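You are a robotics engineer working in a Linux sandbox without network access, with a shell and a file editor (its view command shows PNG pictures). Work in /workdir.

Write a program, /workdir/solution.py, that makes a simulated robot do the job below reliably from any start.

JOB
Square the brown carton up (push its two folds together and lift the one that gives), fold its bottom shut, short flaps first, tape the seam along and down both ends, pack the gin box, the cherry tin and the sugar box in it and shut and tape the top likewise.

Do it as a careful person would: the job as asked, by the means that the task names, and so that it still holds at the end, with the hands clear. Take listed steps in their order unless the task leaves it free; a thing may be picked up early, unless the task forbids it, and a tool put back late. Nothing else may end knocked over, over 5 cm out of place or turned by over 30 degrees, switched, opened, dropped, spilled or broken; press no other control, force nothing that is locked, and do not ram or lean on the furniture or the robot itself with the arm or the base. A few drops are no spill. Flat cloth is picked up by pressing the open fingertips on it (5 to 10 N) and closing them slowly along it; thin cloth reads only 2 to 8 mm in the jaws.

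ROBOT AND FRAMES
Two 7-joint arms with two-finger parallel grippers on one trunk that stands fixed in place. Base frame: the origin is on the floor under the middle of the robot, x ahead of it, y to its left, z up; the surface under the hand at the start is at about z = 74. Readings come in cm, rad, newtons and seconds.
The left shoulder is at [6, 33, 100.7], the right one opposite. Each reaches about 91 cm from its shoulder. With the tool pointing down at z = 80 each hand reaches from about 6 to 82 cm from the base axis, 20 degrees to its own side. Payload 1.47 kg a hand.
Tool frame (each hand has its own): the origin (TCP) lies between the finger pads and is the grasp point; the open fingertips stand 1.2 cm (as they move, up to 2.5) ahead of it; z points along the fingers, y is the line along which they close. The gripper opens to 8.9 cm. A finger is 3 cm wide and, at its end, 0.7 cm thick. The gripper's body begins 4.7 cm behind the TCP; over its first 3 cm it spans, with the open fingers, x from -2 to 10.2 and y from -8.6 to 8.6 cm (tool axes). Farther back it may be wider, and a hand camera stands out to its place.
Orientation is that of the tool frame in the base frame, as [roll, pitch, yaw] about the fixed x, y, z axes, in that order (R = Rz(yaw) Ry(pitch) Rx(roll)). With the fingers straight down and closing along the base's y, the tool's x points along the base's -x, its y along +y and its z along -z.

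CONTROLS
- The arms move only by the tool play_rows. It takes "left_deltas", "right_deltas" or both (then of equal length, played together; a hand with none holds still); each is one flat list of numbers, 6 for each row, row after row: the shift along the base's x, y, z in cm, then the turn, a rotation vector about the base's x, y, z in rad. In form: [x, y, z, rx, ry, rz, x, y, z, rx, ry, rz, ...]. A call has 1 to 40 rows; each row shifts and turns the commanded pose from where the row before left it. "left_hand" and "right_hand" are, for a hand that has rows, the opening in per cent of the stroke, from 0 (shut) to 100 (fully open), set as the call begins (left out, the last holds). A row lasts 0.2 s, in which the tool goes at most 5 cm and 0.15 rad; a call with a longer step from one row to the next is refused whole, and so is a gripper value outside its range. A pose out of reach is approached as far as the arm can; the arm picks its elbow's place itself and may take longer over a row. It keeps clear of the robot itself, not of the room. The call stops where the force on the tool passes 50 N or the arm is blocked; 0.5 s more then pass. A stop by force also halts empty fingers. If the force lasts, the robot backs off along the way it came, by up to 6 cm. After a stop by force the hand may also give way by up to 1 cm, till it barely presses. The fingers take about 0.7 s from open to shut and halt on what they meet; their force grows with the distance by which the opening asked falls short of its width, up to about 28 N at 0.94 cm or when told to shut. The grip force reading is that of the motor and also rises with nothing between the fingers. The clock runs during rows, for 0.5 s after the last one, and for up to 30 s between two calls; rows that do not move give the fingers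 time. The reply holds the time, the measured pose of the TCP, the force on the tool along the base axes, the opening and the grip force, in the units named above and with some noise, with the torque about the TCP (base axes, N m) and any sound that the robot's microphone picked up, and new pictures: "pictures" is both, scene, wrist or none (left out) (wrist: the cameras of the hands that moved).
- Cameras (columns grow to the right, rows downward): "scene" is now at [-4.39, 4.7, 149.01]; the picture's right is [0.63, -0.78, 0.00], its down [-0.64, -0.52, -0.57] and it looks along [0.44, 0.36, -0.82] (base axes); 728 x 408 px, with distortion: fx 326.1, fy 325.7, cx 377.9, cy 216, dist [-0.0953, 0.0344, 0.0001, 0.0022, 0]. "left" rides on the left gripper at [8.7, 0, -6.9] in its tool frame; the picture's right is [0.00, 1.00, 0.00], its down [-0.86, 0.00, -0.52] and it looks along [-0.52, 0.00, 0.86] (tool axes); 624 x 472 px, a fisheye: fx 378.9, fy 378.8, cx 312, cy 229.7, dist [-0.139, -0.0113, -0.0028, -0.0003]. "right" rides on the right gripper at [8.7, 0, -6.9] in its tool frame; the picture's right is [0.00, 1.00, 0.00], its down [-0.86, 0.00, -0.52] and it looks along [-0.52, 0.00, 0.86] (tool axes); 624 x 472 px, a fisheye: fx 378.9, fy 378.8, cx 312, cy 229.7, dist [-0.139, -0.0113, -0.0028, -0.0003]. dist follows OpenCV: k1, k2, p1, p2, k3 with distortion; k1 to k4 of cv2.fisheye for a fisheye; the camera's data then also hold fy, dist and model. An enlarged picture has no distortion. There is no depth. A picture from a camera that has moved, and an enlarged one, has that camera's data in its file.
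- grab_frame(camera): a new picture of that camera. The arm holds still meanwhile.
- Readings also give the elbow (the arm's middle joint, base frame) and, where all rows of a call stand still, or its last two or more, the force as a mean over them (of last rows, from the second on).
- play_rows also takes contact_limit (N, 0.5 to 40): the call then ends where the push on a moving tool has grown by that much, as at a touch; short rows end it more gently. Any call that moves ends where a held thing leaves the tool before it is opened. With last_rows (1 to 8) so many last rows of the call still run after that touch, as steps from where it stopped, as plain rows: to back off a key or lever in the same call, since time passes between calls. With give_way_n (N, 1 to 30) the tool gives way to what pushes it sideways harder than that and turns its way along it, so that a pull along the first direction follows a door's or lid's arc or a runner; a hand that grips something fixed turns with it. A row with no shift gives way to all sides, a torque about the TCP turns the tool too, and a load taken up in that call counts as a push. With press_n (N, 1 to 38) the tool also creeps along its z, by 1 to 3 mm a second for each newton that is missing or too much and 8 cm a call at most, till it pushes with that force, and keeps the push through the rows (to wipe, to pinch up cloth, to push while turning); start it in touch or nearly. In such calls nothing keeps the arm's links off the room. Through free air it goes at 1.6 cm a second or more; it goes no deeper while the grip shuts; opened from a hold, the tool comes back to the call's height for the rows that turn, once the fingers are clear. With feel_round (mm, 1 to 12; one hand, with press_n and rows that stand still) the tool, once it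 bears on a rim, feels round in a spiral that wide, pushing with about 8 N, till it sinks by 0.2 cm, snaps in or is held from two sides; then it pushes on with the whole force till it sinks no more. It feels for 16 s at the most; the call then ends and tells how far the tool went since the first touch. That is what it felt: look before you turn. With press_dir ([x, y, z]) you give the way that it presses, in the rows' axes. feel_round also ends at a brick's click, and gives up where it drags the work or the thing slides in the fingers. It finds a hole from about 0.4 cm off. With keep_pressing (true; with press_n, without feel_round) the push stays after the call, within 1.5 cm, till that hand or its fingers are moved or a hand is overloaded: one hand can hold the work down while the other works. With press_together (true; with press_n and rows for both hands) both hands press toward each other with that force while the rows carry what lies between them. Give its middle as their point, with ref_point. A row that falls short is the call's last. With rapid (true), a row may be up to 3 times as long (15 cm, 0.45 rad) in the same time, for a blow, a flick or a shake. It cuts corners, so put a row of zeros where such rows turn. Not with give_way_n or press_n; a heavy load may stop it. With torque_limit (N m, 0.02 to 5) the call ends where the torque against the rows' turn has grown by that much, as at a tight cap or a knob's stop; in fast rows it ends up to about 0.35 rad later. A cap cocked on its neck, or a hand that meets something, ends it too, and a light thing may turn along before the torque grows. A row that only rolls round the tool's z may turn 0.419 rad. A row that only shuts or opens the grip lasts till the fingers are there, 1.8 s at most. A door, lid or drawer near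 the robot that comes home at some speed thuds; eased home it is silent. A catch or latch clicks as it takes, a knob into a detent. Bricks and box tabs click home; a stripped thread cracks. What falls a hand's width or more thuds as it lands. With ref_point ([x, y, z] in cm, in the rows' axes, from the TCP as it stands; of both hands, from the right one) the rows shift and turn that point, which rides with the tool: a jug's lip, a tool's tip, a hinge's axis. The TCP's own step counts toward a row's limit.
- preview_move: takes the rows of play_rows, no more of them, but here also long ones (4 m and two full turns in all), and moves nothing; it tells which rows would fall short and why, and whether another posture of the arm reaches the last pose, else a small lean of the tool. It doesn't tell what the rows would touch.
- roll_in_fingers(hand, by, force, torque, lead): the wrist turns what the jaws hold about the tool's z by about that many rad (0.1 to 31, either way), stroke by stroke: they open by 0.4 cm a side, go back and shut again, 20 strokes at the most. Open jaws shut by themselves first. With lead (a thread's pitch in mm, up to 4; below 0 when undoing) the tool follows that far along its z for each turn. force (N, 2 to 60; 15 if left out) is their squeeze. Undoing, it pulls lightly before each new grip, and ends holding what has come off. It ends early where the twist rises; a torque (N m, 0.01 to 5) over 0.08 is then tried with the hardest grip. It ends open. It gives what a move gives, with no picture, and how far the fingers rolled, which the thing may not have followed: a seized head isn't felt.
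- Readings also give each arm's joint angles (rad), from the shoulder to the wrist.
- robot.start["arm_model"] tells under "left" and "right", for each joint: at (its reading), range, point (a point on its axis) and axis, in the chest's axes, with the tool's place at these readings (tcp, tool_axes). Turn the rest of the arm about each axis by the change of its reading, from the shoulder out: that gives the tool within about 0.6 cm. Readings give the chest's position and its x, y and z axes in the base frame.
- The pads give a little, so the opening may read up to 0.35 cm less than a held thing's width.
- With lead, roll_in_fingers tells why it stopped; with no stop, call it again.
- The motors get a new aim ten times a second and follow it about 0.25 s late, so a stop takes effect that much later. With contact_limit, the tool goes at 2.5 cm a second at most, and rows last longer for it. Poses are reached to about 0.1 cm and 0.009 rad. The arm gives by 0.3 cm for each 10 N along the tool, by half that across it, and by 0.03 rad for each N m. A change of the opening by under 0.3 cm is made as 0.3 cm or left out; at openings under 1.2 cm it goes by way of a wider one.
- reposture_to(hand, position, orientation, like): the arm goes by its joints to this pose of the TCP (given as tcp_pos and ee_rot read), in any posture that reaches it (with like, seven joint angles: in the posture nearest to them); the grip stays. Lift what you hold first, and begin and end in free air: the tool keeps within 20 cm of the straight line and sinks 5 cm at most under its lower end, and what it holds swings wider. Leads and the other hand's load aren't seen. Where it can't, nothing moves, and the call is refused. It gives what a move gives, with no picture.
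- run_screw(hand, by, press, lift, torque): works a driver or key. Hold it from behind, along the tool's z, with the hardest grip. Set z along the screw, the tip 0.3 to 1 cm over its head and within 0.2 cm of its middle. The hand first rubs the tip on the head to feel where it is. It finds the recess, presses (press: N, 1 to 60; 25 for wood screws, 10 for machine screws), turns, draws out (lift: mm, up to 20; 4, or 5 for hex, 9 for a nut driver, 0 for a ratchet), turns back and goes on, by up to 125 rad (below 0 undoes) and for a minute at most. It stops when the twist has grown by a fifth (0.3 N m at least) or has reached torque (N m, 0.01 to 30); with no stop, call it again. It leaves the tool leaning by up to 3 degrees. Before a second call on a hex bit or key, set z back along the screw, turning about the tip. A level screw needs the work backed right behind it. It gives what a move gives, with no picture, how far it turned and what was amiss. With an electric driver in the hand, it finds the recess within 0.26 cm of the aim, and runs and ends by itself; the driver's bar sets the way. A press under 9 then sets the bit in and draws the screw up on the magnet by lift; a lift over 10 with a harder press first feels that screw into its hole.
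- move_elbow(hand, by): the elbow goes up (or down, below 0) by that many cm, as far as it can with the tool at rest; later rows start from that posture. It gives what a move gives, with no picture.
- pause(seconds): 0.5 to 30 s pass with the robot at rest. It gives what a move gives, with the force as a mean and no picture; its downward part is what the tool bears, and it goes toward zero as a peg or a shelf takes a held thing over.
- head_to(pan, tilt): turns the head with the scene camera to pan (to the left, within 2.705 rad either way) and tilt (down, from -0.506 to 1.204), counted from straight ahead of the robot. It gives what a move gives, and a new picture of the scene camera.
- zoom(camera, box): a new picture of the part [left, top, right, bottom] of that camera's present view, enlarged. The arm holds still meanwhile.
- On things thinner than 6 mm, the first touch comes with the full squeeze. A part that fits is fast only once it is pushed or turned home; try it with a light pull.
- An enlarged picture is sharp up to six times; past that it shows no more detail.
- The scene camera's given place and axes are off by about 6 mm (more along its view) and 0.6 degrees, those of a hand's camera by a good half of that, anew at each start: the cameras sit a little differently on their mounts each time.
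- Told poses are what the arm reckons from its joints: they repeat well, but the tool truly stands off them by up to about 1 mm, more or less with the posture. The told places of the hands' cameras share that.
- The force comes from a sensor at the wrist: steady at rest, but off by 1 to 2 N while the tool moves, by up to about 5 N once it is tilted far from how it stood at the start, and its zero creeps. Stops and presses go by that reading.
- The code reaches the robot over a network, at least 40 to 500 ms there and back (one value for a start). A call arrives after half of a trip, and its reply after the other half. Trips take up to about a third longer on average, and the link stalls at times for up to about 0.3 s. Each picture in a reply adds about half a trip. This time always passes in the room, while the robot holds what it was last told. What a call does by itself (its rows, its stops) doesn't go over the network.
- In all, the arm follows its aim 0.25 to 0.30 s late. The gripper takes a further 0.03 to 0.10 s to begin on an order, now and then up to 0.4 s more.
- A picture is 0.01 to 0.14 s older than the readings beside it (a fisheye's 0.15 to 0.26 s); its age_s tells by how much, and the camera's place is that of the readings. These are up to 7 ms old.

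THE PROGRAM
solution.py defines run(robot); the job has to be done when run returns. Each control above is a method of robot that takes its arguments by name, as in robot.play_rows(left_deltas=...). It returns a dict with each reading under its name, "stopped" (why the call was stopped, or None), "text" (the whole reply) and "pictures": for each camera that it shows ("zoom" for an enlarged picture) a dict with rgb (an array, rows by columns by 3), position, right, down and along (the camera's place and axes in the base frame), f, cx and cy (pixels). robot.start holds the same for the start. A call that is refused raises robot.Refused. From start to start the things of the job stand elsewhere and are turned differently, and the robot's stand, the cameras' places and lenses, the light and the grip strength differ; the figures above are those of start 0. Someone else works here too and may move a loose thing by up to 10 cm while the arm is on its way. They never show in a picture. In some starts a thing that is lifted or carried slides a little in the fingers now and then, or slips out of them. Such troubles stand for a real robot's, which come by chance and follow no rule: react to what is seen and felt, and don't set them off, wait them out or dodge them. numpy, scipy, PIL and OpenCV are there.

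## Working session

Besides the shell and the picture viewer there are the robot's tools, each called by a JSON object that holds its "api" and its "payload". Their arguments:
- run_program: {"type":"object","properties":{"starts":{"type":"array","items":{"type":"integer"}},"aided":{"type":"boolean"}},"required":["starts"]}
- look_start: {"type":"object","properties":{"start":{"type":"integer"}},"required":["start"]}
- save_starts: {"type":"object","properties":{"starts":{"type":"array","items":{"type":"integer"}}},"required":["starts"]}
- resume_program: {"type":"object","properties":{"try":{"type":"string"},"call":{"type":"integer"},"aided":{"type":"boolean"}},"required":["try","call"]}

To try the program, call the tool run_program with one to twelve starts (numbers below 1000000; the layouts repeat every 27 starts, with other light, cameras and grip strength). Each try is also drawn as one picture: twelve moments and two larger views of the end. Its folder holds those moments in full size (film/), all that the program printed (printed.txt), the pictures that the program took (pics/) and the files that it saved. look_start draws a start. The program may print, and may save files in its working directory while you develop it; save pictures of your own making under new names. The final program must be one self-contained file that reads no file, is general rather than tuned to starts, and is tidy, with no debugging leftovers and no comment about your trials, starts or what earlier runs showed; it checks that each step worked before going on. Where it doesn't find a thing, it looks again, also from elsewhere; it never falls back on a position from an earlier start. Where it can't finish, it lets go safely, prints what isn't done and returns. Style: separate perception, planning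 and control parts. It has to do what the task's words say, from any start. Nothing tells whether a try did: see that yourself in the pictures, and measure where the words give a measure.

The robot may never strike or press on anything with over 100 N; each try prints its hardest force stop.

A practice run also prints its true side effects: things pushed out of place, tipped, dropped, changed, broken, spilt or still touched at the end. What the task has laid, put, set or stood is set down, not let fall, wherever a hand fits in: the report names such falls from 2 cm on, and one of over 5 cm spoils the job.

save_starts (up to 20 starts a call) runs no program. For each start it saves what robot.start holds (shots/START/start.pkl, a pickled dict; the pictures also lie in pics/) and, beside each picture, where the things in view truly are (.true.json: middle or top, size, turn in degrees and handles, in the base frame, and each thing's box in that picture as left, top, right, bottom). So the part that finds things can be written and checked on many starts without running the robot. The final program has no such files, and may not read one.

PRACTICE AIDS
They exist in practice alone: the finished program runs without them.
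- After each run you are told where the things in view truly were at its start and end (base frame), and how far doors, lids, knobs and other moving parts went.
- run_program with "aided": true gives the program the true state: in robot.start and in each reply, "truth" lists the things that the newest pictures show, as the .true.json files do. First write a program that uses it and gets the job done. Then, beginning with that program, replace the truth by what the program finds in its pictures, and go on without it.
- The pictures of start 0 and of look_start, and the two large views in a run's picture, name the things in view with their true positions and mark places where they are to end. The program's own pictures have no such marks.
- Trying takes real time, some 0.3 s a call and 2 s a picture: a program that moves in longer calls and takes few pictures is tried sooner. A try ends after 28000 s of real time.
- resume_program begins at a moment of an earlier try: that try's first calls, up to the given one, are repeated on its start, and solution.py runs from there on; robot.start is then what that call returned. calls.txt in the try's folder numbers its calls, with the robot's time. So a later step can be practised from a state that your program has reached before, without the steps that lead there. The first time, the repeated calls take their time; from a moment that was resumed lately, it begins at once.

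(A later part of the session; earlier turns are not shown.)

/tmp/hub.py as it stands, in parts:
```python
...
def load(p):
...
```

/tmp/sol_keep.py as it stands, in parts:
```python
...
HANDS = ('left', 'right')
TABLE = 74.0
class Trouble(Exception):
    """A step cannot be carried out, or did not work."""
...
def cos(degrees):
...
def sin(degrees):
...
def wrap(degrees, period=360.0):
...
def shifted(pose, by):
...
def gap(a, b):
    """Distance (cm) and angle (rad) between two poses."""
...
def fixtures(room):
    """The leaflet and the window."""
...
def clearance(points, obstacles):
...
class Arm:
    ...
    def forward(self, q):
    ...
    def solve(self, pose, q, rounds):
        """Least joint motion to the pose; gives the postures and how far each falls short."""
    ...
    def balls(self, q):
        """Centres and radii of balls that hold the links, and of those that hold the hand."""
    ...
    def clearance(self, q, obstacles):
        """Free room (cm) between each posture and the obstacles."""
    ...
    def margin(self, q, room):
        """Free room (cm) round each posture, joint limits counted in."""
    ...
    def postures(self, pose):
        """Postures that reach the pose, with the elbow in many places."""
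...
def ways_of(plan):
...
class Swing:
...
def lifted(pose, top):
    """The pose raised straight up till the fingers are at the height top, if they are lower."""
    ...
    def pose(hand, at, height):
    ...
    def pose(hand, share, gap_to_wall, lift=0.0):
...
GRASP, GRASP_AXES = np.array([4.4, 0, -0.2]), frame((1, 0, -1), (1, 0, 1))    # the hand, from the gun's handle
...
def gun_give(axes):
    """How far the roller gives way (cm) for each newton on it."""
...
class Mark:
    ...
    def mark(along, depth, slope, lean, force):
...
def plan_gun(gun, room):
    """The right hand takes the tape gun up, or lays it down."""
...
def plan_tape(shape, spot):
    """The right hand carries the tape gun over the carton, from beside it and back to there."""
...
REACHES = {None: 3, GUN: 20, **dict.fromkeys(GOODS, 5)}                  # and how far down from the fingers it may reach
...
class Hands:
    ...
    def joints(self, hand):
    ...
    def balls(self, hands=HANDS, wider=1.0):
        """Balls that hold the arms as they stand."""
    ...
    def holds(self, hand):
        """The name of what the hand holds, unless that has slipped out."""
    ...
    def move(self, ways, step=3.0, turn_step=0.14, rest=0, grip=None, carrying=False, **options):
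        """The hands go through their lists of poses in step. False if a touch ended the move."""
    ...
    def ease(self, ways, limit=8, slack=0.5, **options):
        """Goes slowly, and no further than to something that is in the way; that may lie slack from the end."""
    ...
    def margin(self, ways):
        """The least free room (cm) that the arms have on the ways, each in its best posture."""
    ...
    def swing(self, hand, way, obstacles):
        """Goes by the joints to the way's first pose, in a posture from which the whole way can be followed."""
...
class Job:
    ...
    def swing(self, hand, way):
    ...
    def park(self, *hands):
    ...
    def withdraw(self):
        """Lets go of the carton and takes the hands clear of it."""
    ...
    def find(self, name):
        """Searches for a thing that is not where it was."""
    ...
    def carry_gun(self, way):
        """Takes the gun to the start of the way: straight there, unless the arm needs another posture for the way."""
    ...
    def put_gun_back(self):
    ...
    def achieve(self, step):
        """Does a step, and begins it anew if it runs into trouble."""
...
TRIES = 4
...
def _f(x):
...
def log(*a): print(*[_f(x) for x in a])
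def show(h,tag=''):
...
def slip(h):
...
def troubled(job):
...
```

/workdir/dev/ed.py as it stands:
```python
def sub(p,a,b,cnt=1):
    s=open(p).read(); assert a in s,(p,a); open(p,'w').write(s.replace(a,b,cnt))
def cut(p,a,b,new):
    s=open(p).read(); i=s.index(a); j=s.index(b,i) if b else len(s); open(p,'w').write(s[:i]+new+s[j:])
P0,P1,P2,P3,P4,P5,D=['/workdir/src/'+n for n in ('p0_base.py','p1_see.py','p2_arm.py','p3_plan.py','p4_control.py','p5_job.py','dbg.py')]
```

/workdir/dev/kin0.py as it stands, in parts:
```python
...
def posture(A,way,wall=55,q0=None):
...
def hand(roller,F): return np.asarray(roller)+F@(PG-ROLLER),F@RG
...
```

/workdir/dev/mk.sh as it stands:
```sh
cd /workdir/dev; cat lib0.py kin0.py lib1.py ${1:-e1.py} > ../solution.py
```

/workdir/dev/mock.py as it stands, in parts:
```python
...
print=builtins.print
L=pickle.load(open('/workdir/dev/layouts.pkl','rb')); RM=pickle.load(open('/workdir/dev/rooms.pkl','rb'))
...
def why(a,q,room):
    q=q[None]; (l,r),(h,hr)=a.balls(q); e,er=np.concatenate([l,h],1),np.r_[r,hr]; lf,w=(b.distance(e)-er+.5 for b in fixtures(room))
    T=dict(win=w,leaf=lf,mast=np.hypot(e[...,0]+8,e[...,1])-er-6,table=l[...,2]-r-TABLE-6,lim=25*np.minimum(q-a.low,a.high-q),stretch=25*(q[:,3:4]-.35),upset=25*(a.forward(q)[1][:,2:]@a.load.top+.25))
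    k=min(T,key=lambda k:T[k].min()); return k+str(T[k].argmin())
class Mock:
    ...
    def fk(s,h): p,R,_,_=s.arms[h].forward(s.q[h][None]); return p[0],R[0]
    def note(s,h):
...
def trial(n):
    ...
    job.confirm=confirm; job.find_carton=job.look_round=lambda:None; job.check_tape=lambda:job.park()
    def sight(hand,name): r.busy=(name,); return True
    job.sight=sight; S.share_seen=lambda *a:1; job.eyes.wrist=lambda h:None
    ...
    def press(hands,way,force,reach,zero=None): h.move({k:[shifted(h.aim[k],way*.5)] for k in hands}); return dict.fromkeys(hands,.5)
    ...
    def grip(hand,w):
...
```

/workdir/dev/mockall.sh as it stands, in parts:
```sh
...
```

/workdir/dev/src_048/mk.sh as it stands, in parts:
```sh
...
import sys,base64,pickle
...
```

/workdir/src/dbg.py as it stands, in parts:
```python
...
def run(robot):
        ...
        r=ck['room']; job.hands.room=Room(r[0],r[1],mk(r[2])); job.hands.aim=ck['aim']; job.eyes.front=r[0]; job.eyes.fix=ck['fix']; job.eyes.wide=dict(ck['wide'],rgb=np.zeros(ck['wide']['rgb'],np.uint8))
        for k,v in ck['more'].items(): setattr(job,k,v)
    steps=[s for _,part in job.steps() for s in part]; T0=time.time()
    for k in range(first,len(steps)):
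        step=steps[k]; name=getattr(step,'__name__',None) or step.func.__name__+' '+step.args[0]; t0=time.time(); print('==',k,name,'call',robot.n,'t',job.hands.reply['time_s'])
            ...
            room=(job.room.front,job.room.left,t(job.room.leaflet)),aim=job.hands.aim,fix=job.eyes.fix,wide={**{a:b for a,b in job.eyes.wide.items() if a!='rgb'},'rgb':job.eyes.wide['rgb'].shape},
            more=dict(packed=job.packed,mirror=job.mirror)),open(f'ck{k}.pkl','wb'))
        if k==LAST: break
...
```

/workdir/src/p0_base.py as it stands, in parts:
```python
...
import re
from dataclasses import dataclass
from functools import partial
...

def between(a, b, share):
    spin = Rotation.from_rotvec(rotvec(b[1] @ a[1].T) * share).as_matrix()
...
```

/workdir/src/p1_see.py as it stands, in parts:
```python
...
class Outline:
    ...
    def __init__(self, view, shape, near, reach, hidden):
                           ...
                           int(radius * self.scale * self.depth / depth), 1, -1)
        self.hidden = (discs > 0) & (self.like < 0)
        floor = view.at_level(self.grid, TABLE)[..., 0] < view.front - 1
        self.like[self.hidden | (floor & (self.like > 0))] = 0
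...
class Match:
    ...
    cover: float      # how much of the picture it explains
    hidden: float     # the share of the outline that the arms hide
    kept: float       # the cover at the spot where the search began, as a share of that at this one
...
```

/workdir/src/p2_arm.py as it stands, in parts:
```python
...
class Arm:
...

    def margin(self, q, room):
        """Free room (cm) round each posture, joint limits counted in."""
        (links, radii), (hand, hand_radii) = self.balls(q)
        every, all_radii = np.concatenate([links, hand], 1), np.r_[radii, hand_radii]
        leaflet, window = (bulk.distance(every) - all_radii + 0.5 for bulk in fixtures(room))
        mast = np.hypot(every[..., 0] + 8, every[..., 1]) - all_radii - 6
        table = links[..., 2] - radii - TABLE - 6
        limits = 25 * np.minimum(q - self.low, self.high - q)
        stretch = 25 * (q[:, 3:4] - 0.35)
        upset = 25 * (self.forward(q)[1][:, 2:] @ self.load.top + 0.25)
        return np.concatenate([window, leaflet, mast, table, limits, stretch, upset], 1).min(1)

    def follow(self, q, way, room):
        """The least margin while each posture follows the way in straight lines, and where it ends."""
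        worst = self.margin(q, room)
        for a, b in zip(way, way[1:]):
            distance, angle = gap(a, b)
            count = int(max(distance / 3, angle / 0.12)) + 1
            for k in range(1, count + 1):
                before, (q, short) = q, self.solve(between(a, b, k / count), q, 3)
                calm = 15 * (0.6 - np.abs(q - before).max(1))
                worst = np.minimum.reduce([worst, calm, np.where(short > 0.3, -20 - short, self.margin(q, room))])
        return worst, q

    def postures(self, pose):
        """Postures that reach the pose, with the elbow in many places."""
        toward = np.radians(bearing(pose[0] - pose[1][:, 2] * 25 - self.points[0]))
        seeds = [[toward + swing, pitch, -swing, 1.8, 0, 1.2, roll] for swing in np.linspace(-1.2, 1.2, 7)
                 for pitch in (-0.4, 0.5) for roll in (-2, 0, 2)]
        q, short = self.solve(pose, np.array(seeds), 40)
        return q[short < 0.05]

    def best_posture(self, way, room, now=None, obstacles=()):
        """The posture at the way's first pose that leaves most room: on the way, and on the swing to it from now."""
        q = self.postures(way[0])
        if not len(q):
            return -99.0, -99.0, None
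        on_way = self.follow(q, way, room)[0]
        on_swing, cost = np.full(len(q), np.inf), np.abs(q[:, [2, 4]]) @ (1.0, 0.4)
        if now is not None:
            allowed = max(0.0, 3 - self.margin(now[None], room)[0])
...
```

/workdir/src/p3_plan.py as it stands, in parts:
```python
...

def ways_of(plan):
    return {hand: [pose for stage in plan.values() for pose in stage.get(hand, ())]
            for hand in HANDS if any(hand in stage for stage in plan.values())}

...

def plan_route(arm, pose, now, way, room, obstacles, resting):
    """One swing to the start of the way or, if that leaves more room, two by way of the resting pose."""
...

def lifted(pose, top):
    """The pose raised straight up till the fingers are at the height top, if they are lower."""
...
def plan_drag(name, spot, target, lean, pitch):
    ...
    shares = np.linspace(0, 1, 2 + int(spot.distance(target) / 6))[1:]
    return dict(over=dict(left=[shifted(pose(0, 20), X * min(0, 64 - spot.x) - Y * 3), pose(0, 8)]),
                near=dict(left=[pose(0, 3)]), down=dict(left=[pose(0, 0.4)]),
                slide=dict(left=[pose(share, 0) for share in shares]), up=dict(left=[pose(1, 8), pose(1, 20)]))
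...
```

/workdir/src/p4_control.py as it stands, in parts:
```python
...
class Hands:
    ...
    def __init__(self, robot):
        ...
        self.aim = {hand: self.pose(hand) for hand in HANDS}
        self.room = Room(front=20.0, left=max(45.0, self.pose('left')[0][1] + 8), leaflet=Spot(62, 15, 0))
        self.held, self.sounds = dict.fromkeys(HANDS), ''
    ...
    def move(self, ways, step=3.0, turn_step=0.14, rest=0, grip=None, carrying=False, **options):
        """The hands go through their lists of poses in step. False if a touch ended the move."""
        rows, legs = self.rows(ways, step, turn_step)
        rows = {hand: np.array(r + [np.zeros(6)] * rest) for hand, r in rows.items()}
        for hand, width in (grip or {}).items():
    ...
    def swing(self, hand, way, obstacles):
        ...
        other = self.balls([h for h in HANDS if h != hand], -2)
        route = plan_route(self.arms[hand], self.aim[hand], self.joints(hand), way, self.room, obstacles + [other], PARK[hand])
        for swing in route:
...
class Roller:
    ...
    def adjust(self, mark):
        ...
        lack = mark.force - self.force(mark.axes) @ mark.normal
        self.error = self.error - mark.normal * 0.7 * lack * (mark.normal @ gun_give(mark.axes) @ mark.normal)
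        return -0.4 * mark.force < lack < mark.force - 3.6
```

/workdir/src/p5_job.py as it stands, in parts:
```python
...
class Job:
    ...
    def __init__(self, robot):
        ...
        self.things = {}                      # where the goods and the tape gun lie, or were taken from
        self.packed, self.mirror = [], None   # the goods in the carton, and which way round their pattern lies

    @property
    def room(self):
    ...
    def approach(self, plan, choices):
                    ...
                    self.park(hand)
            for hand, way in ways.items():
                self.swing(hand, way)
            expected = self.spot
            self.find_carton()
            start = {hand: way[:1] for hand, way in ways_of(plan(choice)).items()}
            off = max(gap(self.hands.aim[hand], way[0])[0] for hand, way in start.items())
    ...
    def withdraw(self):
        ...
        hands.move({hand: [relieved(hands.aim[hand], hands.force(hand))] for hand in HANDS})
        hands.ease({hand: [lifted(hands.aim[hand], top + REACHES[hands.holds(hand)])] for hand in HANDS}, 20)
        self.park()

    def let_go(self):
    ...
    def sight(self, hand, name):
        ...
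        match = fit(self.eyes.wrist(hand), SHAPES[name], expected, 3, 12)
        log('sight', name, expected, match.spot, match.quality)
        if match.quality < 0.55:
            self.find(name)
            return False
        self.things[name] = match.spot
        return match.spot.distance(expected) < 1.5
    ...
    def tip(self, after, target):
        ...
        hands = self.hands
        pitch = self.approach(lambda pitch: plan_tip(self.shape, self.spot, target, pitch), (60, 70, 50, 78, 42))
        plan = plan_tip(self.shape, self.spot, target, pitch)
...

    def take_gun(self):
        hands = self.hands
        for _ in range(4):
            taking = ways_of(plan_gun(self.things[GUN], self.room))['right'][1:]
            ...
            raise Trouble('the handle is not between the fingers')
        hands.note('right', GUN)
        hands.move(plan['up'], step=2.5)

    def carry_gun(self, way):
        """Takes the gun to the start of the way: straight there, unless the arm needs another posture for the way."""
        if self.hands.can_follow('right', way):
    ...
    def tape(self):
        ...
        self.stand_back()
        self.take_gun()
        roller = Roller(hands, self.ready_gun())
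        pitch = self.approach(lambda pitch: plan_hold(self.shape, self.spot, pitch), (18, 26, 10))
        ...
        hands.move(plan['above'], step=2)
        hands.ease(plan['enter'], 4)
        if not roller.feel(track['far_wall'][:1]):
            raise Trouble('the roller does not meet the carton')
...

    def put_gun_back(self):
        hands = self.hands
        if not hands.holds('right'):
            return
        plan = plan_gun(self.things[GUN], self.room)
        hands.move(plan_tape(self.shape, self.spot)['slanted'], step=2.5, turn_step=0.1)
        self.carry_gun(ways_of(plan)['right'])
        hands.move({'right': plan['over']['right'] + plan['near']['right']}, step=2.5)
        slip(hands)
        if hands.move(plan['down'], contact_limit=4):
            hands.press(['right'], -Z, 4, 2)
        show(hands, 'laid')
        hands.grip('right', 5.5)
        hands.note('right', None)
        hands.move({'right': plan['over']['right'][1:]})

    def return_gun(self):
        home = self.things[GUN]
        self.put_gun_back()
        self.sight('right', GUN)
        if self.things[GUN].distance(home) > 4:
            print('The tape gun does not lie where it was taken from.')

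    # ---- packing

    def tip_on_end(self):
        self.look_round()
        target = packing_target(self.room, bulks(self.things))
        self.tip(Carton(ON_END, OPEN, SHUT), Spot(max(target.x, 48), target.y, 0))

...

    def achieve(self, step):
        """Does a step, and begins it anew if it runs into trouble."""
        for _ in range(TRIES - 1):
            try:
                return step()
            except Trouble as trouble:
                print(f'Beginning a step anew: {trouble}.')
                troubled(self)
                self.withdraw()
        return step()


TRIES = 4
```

```bash
cd /workdir; cat > /tmp/e.py <<'E'
exec(open('/workdir/dev/ed.py').read())
# ---- A
cut(P2,'    def margin(self, q, room):','    def postures(self, pose):','''    def margin(self, q, room):
        """Free room (cm) round each posture. Joint limits and singular postures count in; a near touch counts extra."""
        (links, radii), (hand, hand_radii) = self.balls(q)
        every, all_radii = np.concatenate([links, hand], 1), np.r_[radii, hand_radii]
        fixed = np.minimum(*(bulk.distance(every) - all_radii + 0.5 for bulk in fixtures(room)))
        mast = np.hypot(every[..., 0] + 8, every[..., 1]) - all_radii - 6
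        table = links[..., 2] - radii - TABLE - 6
        limits = 25 * np.minimum(q - self.low, self.high - q)
        stretch = 25 * (q[:, 3:4] - 0.35)
        singular = 12 * (np.hypot(np.sin(q[:, 1:2]), np.cos(q[:, 2:3])) - 0.25)
        upset = 25 * (self.forward(q)[1][:, 2:] @ self.load.top + 0.25)
        return np.concatenate([fixed + 3 * np.minimum(fixed - 1.5, 0), mast, table, limits, stretch, singular, upset], 1).min(1)

    def trace(self, q, way):
        """The postures that each of q passes through on the way's straight lines, and how far they fall short."""
        for a, b in zip(way, way[1:]):
            distance, angle = gap(a, b)
            count = int(max(distance / 3, angle / 0.12)) + 1
            for k in range(1, count + 1):
                q, short = self.solve(between(a, b, k / count), q, 3)
                yield q, short

    def follow(self, q, way, room):
        """The least margin while each posture follows the way, and where it ends."""
        worst = self.margin(q, room)
        for after, short in self.trace(q, way):
            calm, q = 15 * (0.6 - np.abs(after - q).max(1)), after
            worst = np.minimum.reduce([worst, calm, np.where(short > 0.3, -20 - short, self.margin(q, room))])
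        return worst, q

    def would_touch(self, q, way, room):
        """Whether the arm would run into the leaflet or the window if it followed the way from the posture."""
        free = self.clearance(np.vstack([q] + [after for after, _ in self.trace(q[None], way)]), fixtures(room))
        return free.min() < min(-0.7, free[0] - 0.3)

''')
sub(P4,'''        rows, legs = self.rows(ways, step, turn_step)
        rows = {''','''        for hand, way in ways.items():
            if self.arms[hand].would_touch(self.joints(hand), [self.aim[hand]] + way, self.room):
                raise Trouble(f'the {hand} arm has no room for its next move')
        rows, legs = self.rows(ways, step, turn_step)
        rows = {''')
sub(P5,'(60, 70, 50, 78, 42))','(60, 70, 50, 42, 34, 26, 78, 18))')
sub(P5,'''        hands.ease({hand: [lifted(hands.aim[hand], top + REACHES[hands.holds(hand)])] for hand in HANDS}, 20)
        self.park()
''','''        with suppress(Trouble):
            hands.ease({hand: [lifted(hands.aim[hand], top + REACHES[hands.holds(hand)])] for hand in HANDS}, 20)
        self.park()
''')
sub(P0,'from dataclasses','from contextlib import suppress\nfrom dataclasses')
cut(P5,'    def achieve(self, step):','TRIES = 4','''    def achieve(self, step):
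        """Does a step, and begins it anew if it runs into trouble."""
        for attempt in range(1, TRIES + 1):
            try:
                if attempt > 1:
                    self.withdraw()
                return step()
            except Trouble as trouble:
                if attempt == TRIES:
                    raise
                print(f'Beginning a step anew: {trouble}.')
                troubled(self)


''')
sub(P5,'TRIES = 4','TRIES = 5')
# ---- B
sub(P3,"shifted(pose(0, 20), X * min(0, 64 - spot.x) - Y * 3), pose(0, 8)]),\n                near=dict(left=[pose(0, 3)]),",
 "shifted(pose(0, 20), X * min(0, 64 - spot.x) - Y * 3), backed(pose(0, 3), 6)]),\n                near=dict(left=[pose(0, 3)]),")
sub(P0,'def between(','''def backed(pose, by):
    """The pose drawn back along its fingers."""
    return shifted(pose, -pose[1][:, 2] * by)


def between(''')
sub(P1,'''        self.hidden = (discs > 0) & (self.like < 0)
''','''        self.hidden = ((discs > 0) & (self.like < 0)) | np.isnan(colours[..., 0])
''')
sub(P1,"# the share of the outline that the arms hide","# the share of the outline that is behind the arms or outside the picture")
sub(P5,'''        if match.quality < 0.55:
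            self.find(name)
            return False
''','''        if match.quality < 0.55 or match.hidden > 0.3 or match.spot.distance(expected) > 3.5:
            self.find(name)
            return False
''')
sub(P5,"log('sight', name, expected, match.spot, match.quality)","log('sight', name, expected, match.spot, match.quality, match.hidden)")
# ---- C
sub(P4,'''        self.error = self.error - mark.normal * 0.7 * lack * (mark.normal @ gun_give(mark.axes) @ mark.normal)
''','''        give = mark.normal @ gun_give(mark.axes) @ mark.normal
        self.error = np.clip(self.error - mark.normal * 0.7 * lack * give, -1.8, 1.8)
''')
sub(P5,'''        self.packed, self.mirror = [], None   # the goods in the carton, and which way round their pattern lies
''','''        self.packed, self.mirror = [], None   # the goods in the carton, and which way round their pattern lies
        self.gun_home = None                  # where the tape gun has to go back to
''')
sub(P5,'''    def take_gun(self):
        hands = self.hands
''','''    def gun_seat(self):
        """How far off its planned place in the hand the tape gun is seen."""
        place, tool = self.hands.pose('right')
        axes = tool @ GRASP_AXES.T
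        return hub_offset(self.eyes.wrist('right'), place - axes @ GRASP, axes)

    def take_gun(self):
        """Takes the tape gun up; gives its seat in the hand."""
        hands = self.hands
''')
sub(P5,'''        hands.note('right', GUN)
        hands.move(plan['up'], step=2.5)
''','''        hands.note('right', GUN)
        self.gun_home, seat = self.gun_home or self.things[GUN], self.gun_seat()
        hands.move(plan['up'], step=2.5)
        return seat
''')
sub(P5,'''        self.take_gun()
        roller =''','''        seat = self.take_gun()
        roller =''')
sub(P5,'''        hands.ease(plan['enter'], 4)
''','''        slide = self.gun_seat() - seat
        log('seat', seat, slide)
        if not hands.holds('right') or np.hypot(slide[0] / 1.5, slide[2]) > 0.9:
            raise Trouble('the tape gun has slid in the fingers')
        hands.ease(plan['enter'], 4)
''')
cut(P5,'    def put_gun_back(self):','    # ---- packing','''    def put_gun_back(self):
        """Lays the gun down in its place, if the hand holds it. It may hang lower than it was grasped."""
        hands = self.hands
        if not hands.holds('right'):
            return
        self.things[GUN] = self.gun_home
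        plan = plan_gun(self.gun_home, self.room)
        hands.move(plan_tape(self.shape, self.spot)['slanted'], step=2.5, turn_step=0.1)
        self.carry_gun(ways_of(plan)['right'])
        hands.move(plan['over'], step=2.5)
        slip(hands)
        if hands.move(plan['down'], contact_limit=8):
            hands.press(['right'], -Z, 4, 2)
        show(hands, 'laid')
        hands.grip('right', 5.5)
        hands.note('right', None)
        hands.move({'right': plan['over']['right'][1:]})

    def return_gun(self):
        """Lays the gun where it was taken from; takes it up again if it has come to lie elsewhere."""
        self.put_gun_back()
        self.sight('right', GUN)
        gun, home = self.things[GUN], self.gun_home
        if gun.distance(home) > 3 or abs(wrap(gun.yaw - home.yaw)) > 15:
            self.take_gun()
            raise Trouble('the tape gun is not back in its place')
        self.gun_home = None

''')
sub(D,"mirror=job.mirror))","mirror=job.mirror))")
sub(D,"        for k,v in ck['more'].items(): setattr(job,k,v)\n","        for k,v in ck['more'].items(): setattr(job,k,v)\n        if ck['k'] in (6,18): job.hands.note('right',GUN); job.gun_home=job.things[GUN]\n")
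E
python3 /tmp/e.py; sh src/mk.sh
python3 - <<'E'
p='/workdir/dev/mock.py'; s=open(p).read()
s=s.replace("T=dict(win=w,","T=dict(sing=12*(np.hypot(np.sin(q[:,1:2]),np.cos(q[:,2:3]))-.25),win=w+3*np.minimum(w-1.5,0),").replace("leaf=lf,","leaf=lf+3*np.minimum(lf-1.5,0),")
s=s.replace("def sight(hand,name): r.busy=(name,); return True","""job.gun_seat=lambda:np.zeros(3)
    def sight(hand,name):
        r.busy=(name,); p,R=r.fk(hand); C=np.array([[0,1,0],[-.86,0,-.52],[-.52,0,.86]]); pic=dict(st['pictures'][hand]); pic.update(position=p+R@(8.7,0,-6.9),right=R@C[0],down=R@C[1],along=R@C[2])
        px=View(pic).project(job.things[name].world(SHAPES[name].points)); ins=((px>0)&(px<(624,400))).all(1).mean()
        if ins<.8: print('   view',name,'%.2f'%ins)
        return True""")
open(p,'w').write(s)
E
time sh dev/mockall.sh
```

```text
0: [0 survey (42.9 14.8 20.7) l=-3.3 win14/repo] [9 tip_upright (46.0 17.2 0.0) jump=0.5] [drag gin box (54.7 52.9 -89.8) (54.5 47.2 -89.8)]
1: [0 survey (57.9 4.1 0.8) l=-2.9 win14/repo] [drag gin box (70.5 44.6 -51.4) (68.0 42.8 -51.4)]
2: [2 stand_up (47.0 0.8 0.0) l=0.4 win0/play] [gun swings] [drag gin box (70.3 40.3 -8.4) (70.0 36.8 -8.4)]
3: [0 survey (49.1 15.4 6.7) l=-3.5 win14/repo] [9 tip_upright (48.0 14.5 0.0) r=0.1 lim2/repo]
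4: [0 survey (56.8 5.8 -25.0) l=-3.2 win14/repo] [gun swings]
5: [0 survey (53.6 0.4 13.5) l=-3.3 win14/repo] [9 tip_upright (48.8 5.8 0.0) l=-0.5 mast3/repo] [drag sugar box (51.0 40.1 -61.7) (50.8 35.8 -61.7)]
6: [0 survey (53.6 3.8 31.4) l=-1.8 win0/repo] [gun swings] [9 tip_upright (46.0 3.2 0.0) l=-0.7 mast3/repo] [10 pack gin box (46.0 3.2 0.0) l=0.0 mast3/repo] [12 pack sugar box TROUBLE the left arm has no posture for its next move]
7: [0 survey (61.8 3.1 1.2) l=-1.0 win14/repo] [3 fold_short_flaps (50.8 0.5 0.0) l=0.4 lim0/play] [gun swings] [drag gin box (80.1 38.6 39.5) (73.8 30.5 39.5)] [10 pack gin box (51.8 4.5 0.0) l=0.5 win0/repo] [12 pack sugar box (51.8 4.5 0.0) l=-1.3 win0/repo]
8: [2 stand_up (57.2 1.0 0.0) jump=0.5] [drag gin box (81.2 40.4 13.6) (74.2 37.0 13.6)]
9: [0 survey (64.3 2.5 -9.0) l=-3.2 win14/repo] [gun swings] [9 tip_upright (53.0 6.0 0.0) r=0.2 lim5/play]
10: [0 survey (59.2 8.5 0.1) l=-3.0 win14/repo] [drag sugar box (81.4 43.2 -79.9) (74.2 43.0 -79.9)]
11: [0 survey (61.2 10.9 -5.3) l=-3.4 win14/repo] [3 fold_short_flaps (47.0 6.8 0.0) r=0.0 lim5/play] [gun swings]
12: [0 survey (54.3 4.8 16.5) l=-3.1 win14/repo]
13: [0 survey (57.4 7.4 -11.1) l=-3.1 win14/repo] [10 pack gin box (46.2 9.0 0.0) r=0.3 lim5/play]
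14: [0 survey (64.9 6.8 28.6) l=-3.4 win14/repo] [gun swings]
15: [0 survey (64.1 9.1 -18.9) l=-2.3 mast3/repo] [drag sugar box (59.0 45.4 -2.4) (58.8 41.8 -2.4)]
16: [0 survey (58.2 9.3 10.4) l=-3.5 win14/repo]
17: [0 survey (52.6 5.1 15.1) l=-3.2 win14/repo] [gun swings] [drag gin box (72.3 42.9 -74.7) (72.5 38.8 -74.7)] [19 return_gun (50.0 6.0 1.2) r=-0.7 sing0/play]
18: [0 survey (37.7 15.9 -2.4) l=-3.4 win14/repo] [9 tip_upright (45.4 16.5 0.0) jump=0.5] [drag gin box (59.2 53.7 1.9) (58.5 48.5 1.9)] [gun swings]
19: [8 tip_on_end (53.5 3.0 0.0) jump=0.4] [9 tip_upright (53.5 3.0 0.0) jump=0.4 l=-0.2 sing0/play] [13 turn_for_folding (52.5 -1.0 0.0) l=-1.5 mast3/repo]
20: [0 survey (55.7 8.8 1.1) l=-3.3 win14/repo] [10 pack gin box (46.2 9.8 0.0) r=0.0 lim5/play]
21: [0 survey (38.9 10.9 -6.9) l=-3.2 win14/repo]
22: [3 fold_short_flaps (51.2 1.2 0.0) l=0.4 win1/play] [gun swings] [drag cherry tin (69.2 30.0 4.1) (62.2 27.2 4.1)] [drag gin box (81.8 39.7 -31.0) (74.2 37.2 -31.0)] [12 pack sugar box (52.2 5.2 0.0) l=-1.3 win1/play]
23: [0 survey (52.9 8.0 18.7) l=-1.2 win14/repo] [drag gin box (66.4 45.0 1.0) (65.8 41.8 1.0)] [10 pack gin box (46.0 9.8 0.0) r=0.3 lim5/play]
24: [0 survey (48.2 9.9 -4.0) l=-3.4 win14/repo] [2 stand_up (46.0 6.8 0.0) jump=0.5]
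25: [0 survey (59.3 6.6 -0.5) l=-2.9 win14/repo] [8 tip_on_end (57.2 9.0 0.0) r=0.5 sing0/play] [drag sugar box (59.6 35.4 10.2) (53.2 31.0 10.2)] [drag cherry tin (70.3 36.7 3.5) (63.2 35.0 3.5)] [drag gin box (82.1 43.3 23.0) (73.2 41.0 23.0)]
26: [0 survey (51.8 12.3 -10.8) l=-3.5 win14/repo] [2 stand_up (46.0 6.5 0.0) r=-1.3 mast2/play] [drag gin box (70.7 44.9 46.5) (73.2 42.5 46.5)]
real	4m48.734s
user	8m53.554s
sys	0m0.723s
```

```bash
cd /workdir; sed -i "s/self.pose('left')\[0\]\[1\] + 8)/self.pose('left')[0][1] + 10.5)/" src/p4_control.py; sh src/mk.sh; cat > /tmp/t6.py <<'E'
import sys,pickle; a=sys.argv[1:]; sys.argv=['x']
exec(open('/workdir/dev/mock.py').read())
def swung(hand,margin,q,n):
    if margin<1.5: print('    swing',hand,round(margin,1),q.round(1),n,[f.function for f in inspect.stack()[3:6]])
S.swung=swung
def log(*a):
    if a[0] in('grasp',) or a[0]=='choose' and a[1].max()<2: print('    ',*[S._f(x) for x in a])
S.log=log
for n in a: print(L[int(n)][1]); trial(int(n))
E
OMP_NUM_THREADS=1 python3 /tmp/t6.py 6 | cut -c1-400
```

```text
{'flat carton': {'x': np.float64(53.61351031123219), 'y': np.float64(3.753799680274631), 'yaw': np.float64(-58.59151170026911)}, 'tape gun': {'x': np.float64(48.5083130258229), 'y': np.float64(-31.227953911174062), 'yaw': np.float64(11.959721224759136)}, 'gin box': {'x': np.float64(58.585961482780235), 'y': np.float64(30.606909542811945), 'yaw': np.float64(-0.9203605536345115)}, 'sugar box': {'x':
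start 6 front 32 left 45 back 78
    swing left -1.6 [-0.1  0.   0.2  1.8 -0.   1.3 -1.5] 1 ['survey', 'trial', '<module>']
   0 survey (53.6 3.8 31.4) l=-1.8 win0/repo
     choose [1.27 1.27 1.27 1.27]
   gun swings
    swing left -0.8 [-0.1 -0.9  0.   2.2  0.   1.9 -0.3] 2 ['approach', 'tip', 'tip_upright']
   9 tip_upright (46.0 3.2 0.0) l=-0.7 mast3/repo
    swing left -0.1 [-0.1 -0.9  0.   2.2  0.   1.9 -0.3] 1 ['park', 'stand_back', 'pack']
     grasp gin box (58.6 30.6 -0.9)
   10 pack gin box (46.0 3.2 0.0) l=0.0 mast3/repo
     grasp cherry tin (57.5 40.2 -70.0)
    swing left 0.6 [ 2.5  1.  -2.9  2.2  0.2  2.  -0.7] 1 ['park', 'stand_back', 'pack']
     grasp sugar box (46.0 33.9 -77.9)
    swing left -6.5 [-0.1 -0.2  0.1  2.2  0.   1.2 -1.3] 1 ['pick', 'pack', 'trial']
   12 pack sugar box TROUBLE the left arm has no posture for its next move
   sim 433 cpu 20
```

```bash
cd /workdir; cat > /tmp/e.py <<'E'
exec(open('/workdir/dev/ed.py').read())
cut(P3,'def plan_route(','def lifted(','''def plan_route(arm, pose, now, way, room, obstacles, stops):
    """One swing to the start of the way or, if that leaves more room, two by way of one of the stops."""
    route = [plan_swing(arm, pose, now, way, room, obstacles)]
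    for stop in stops:
        least = min(swing.margin for swing in route)
        if least > 1:
            break
        out = plan_swing(arm, pose, now, [stop], room, obstacles)
        back = plan_swing(arm, stop, out.posture, way, room, obstacles)
        if min(out.margin, back.margin) > least + 0.7:
            route = [out, back]
    return route


''')
sub(P3,'''

def ways_of(plan):''','''STOPS = {hand: [PARK[hand], shifted(PARK[hand], X * 14 - Y * 14 * side), shifted(PARK[hand], X * 24 - Y * 8 * side)]
         for hand, side in SIDES.items()}


def ways_of(plan):''')
sub(P4,"obstacles + [other], PARK[hand])","obstacles + [other], STOPS[hand])")
sub(P2,"np.abs(q[:, [2, 4]]) @ (1.0, 0.4)\n","np.abs(q[:, [2, 4]]) @ (1.0, 0.4) + 3 * (np.abs(q[:, 2]) > 2.2)\n")
E
python3 /tmp/e.py; sh src/mk.sh; sed -n '/^PARK/,/^def ways/p' src/p3_plan.py; export OMP_NUM_THREADS=1; (python3 /tmp/t6.py 6 7 > /tmp/o1 & python3 /tmp/t6.py 22 19 >/tmp/o2; wait); cat /tmp/o1 /tmp/o2 | grep -v flat.carton | cut -c1-200
```

```text
PARK = {'left': (np.array([23.0, 32.0, 116.0]), frame(-Z, heading(-15))),
        'right': (np.array([23.0, -33.0, 116.0]), frame(-Z, heading(15)))}
STOPS = {hand: [PARK[hand], shifted(PARK[hand], X * 14 - Y * 14 * side), shifted(PARK[hand], X * 24 - Y * 8 * side)]
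         for hand, side in SIDES.items()}


def ways_of(plan):
start 6 front 32 left 45 back 78
    swing left -1.6 [-0.1  0.   0.2  1.8 -0.   1.3 -1.5] 1 ['survey', 'trial', '<module>']
   0 survey (53.6 3.8 31.4) l=-1.8 win0/repo
     choose [1.27 1.27 1.27 1.27]
   gun swings
     grasp gin box (58.6 30.6 -0.9)
     grasp cherry tin (57.5 40.2 -70.0)
     grasp sugar box (46.0 33.9 -77.9)
   sim 707 cpu 29
start 7 front 42 left 46 back 91
    swing left 1.1 [ 2.5  1.  -2.9  2.2  0.2  2.  -0.7] 1 ['park', 'survey', 'trial']
    swing left 1.1 [ 0.5  0.3 -0.3  1.8  0.3  1.   0.1] 1 ['approach', 'slide_flat', 'square']
   3 fold_short_flaps (50.8 0.5 0.0) l=0.4 lim0/play
   gun swings
     choose [-20.33  -1.57 -20.81  -1.73  -0.68  -0.65   1.54 -21.27]
     choose [ -0.37  -2.31   1.67   0.11   1.75   1.13 -14.78 -21.48]
    swing left 1.2 [ 0.1 -0.4  0.2  2.5  0.9  0.4  1. ] 1 ['approach', 'tip', 'tip_upright']
     grasp gin box None
   drag gin box (80.1 38.6 39.5) (73.8 30.5 39.5)
     grasp gin box (73.8 30.5 -140.5)
   10 pack gin box (51.8 4.5 0.0) l=0.5 win0/repo
     grasp cherry tin (67.0 36.6 -70.0)
     grasp sugar box (48.6 28.4 -79.4)
   sim 708 cpu 28
start 22 front 42 left 47 back 78
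     choose [-0.82 -2.86  1.3   0.74  0.38  1.04 -6.04  1.56]
    swing left 1.3 [ 0.3 -0.2 -0.1  2.3  0.5  0.8  1.2] 1 ['approach', 'tip', 'stand_up']
    swing left 1.4 [-0.  -0.1  0.3  1.8  0.2  1.4  1.8] 1 ['approach', 'bend_flaps', 'fold_short_flaps']
   3 fold_short_flaps (51.2 1.2 0.0) l=0.4 win1/play
   gun swings
     choose [  0.92  -0.49   1.22  -0.97   1.67  -0.84   0.35 -22.22]
     grasp gin box None
   drag cherry tin (69.2 30.0 4.1) (62.2 27.2 4.1)
     grasp gin box None
   drag gin box (81.8 39.7 -31.0) (74.2 37.2 -31.0)
     grasp gin box (74.2 37.2 -31.0)
     grasp cherry tin (62.2 27.2 -70.0)
     grasp sugar box (57.5 38.0 -106.2)
   sim 733 cpu 28
start 19 front 44 left 45 back 85
    swing left 0.3 [-1.7 -0.2  1.7  1.8  0.2  1.3 -1.7] 1 ['survey', 'trial', '<module>']
   2 stand_up (52.5 -1.0 0.0) l=0.2 sing0/repo
     choose [ -0.    -0.66   0.37  -0.08   0.7  -21.04 -21.33 -22.02]
   8 tip_on_end (53.5 3.0 0.0) jump=0.4 
     choose [ -0.46  -0.56   1.51   0.12   1.04 -21.23 -21.43 -22.69]
   9 tip_upright (53.5 3.0 0.0) jump=0.4 
    swing left 1.3 [-0.2 -0.9  0.1  2.2  0.1  1.9 -0.4] 1 ['park', 'stand_back', 'pack']
     grasp gin box (76.5 26.2 -2.7)
     grasp cherry tin (64.4 32.6 -70.0)
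     grasp sugar box (51.0 26.8 69.1)
   sim 715 cpu 32
```

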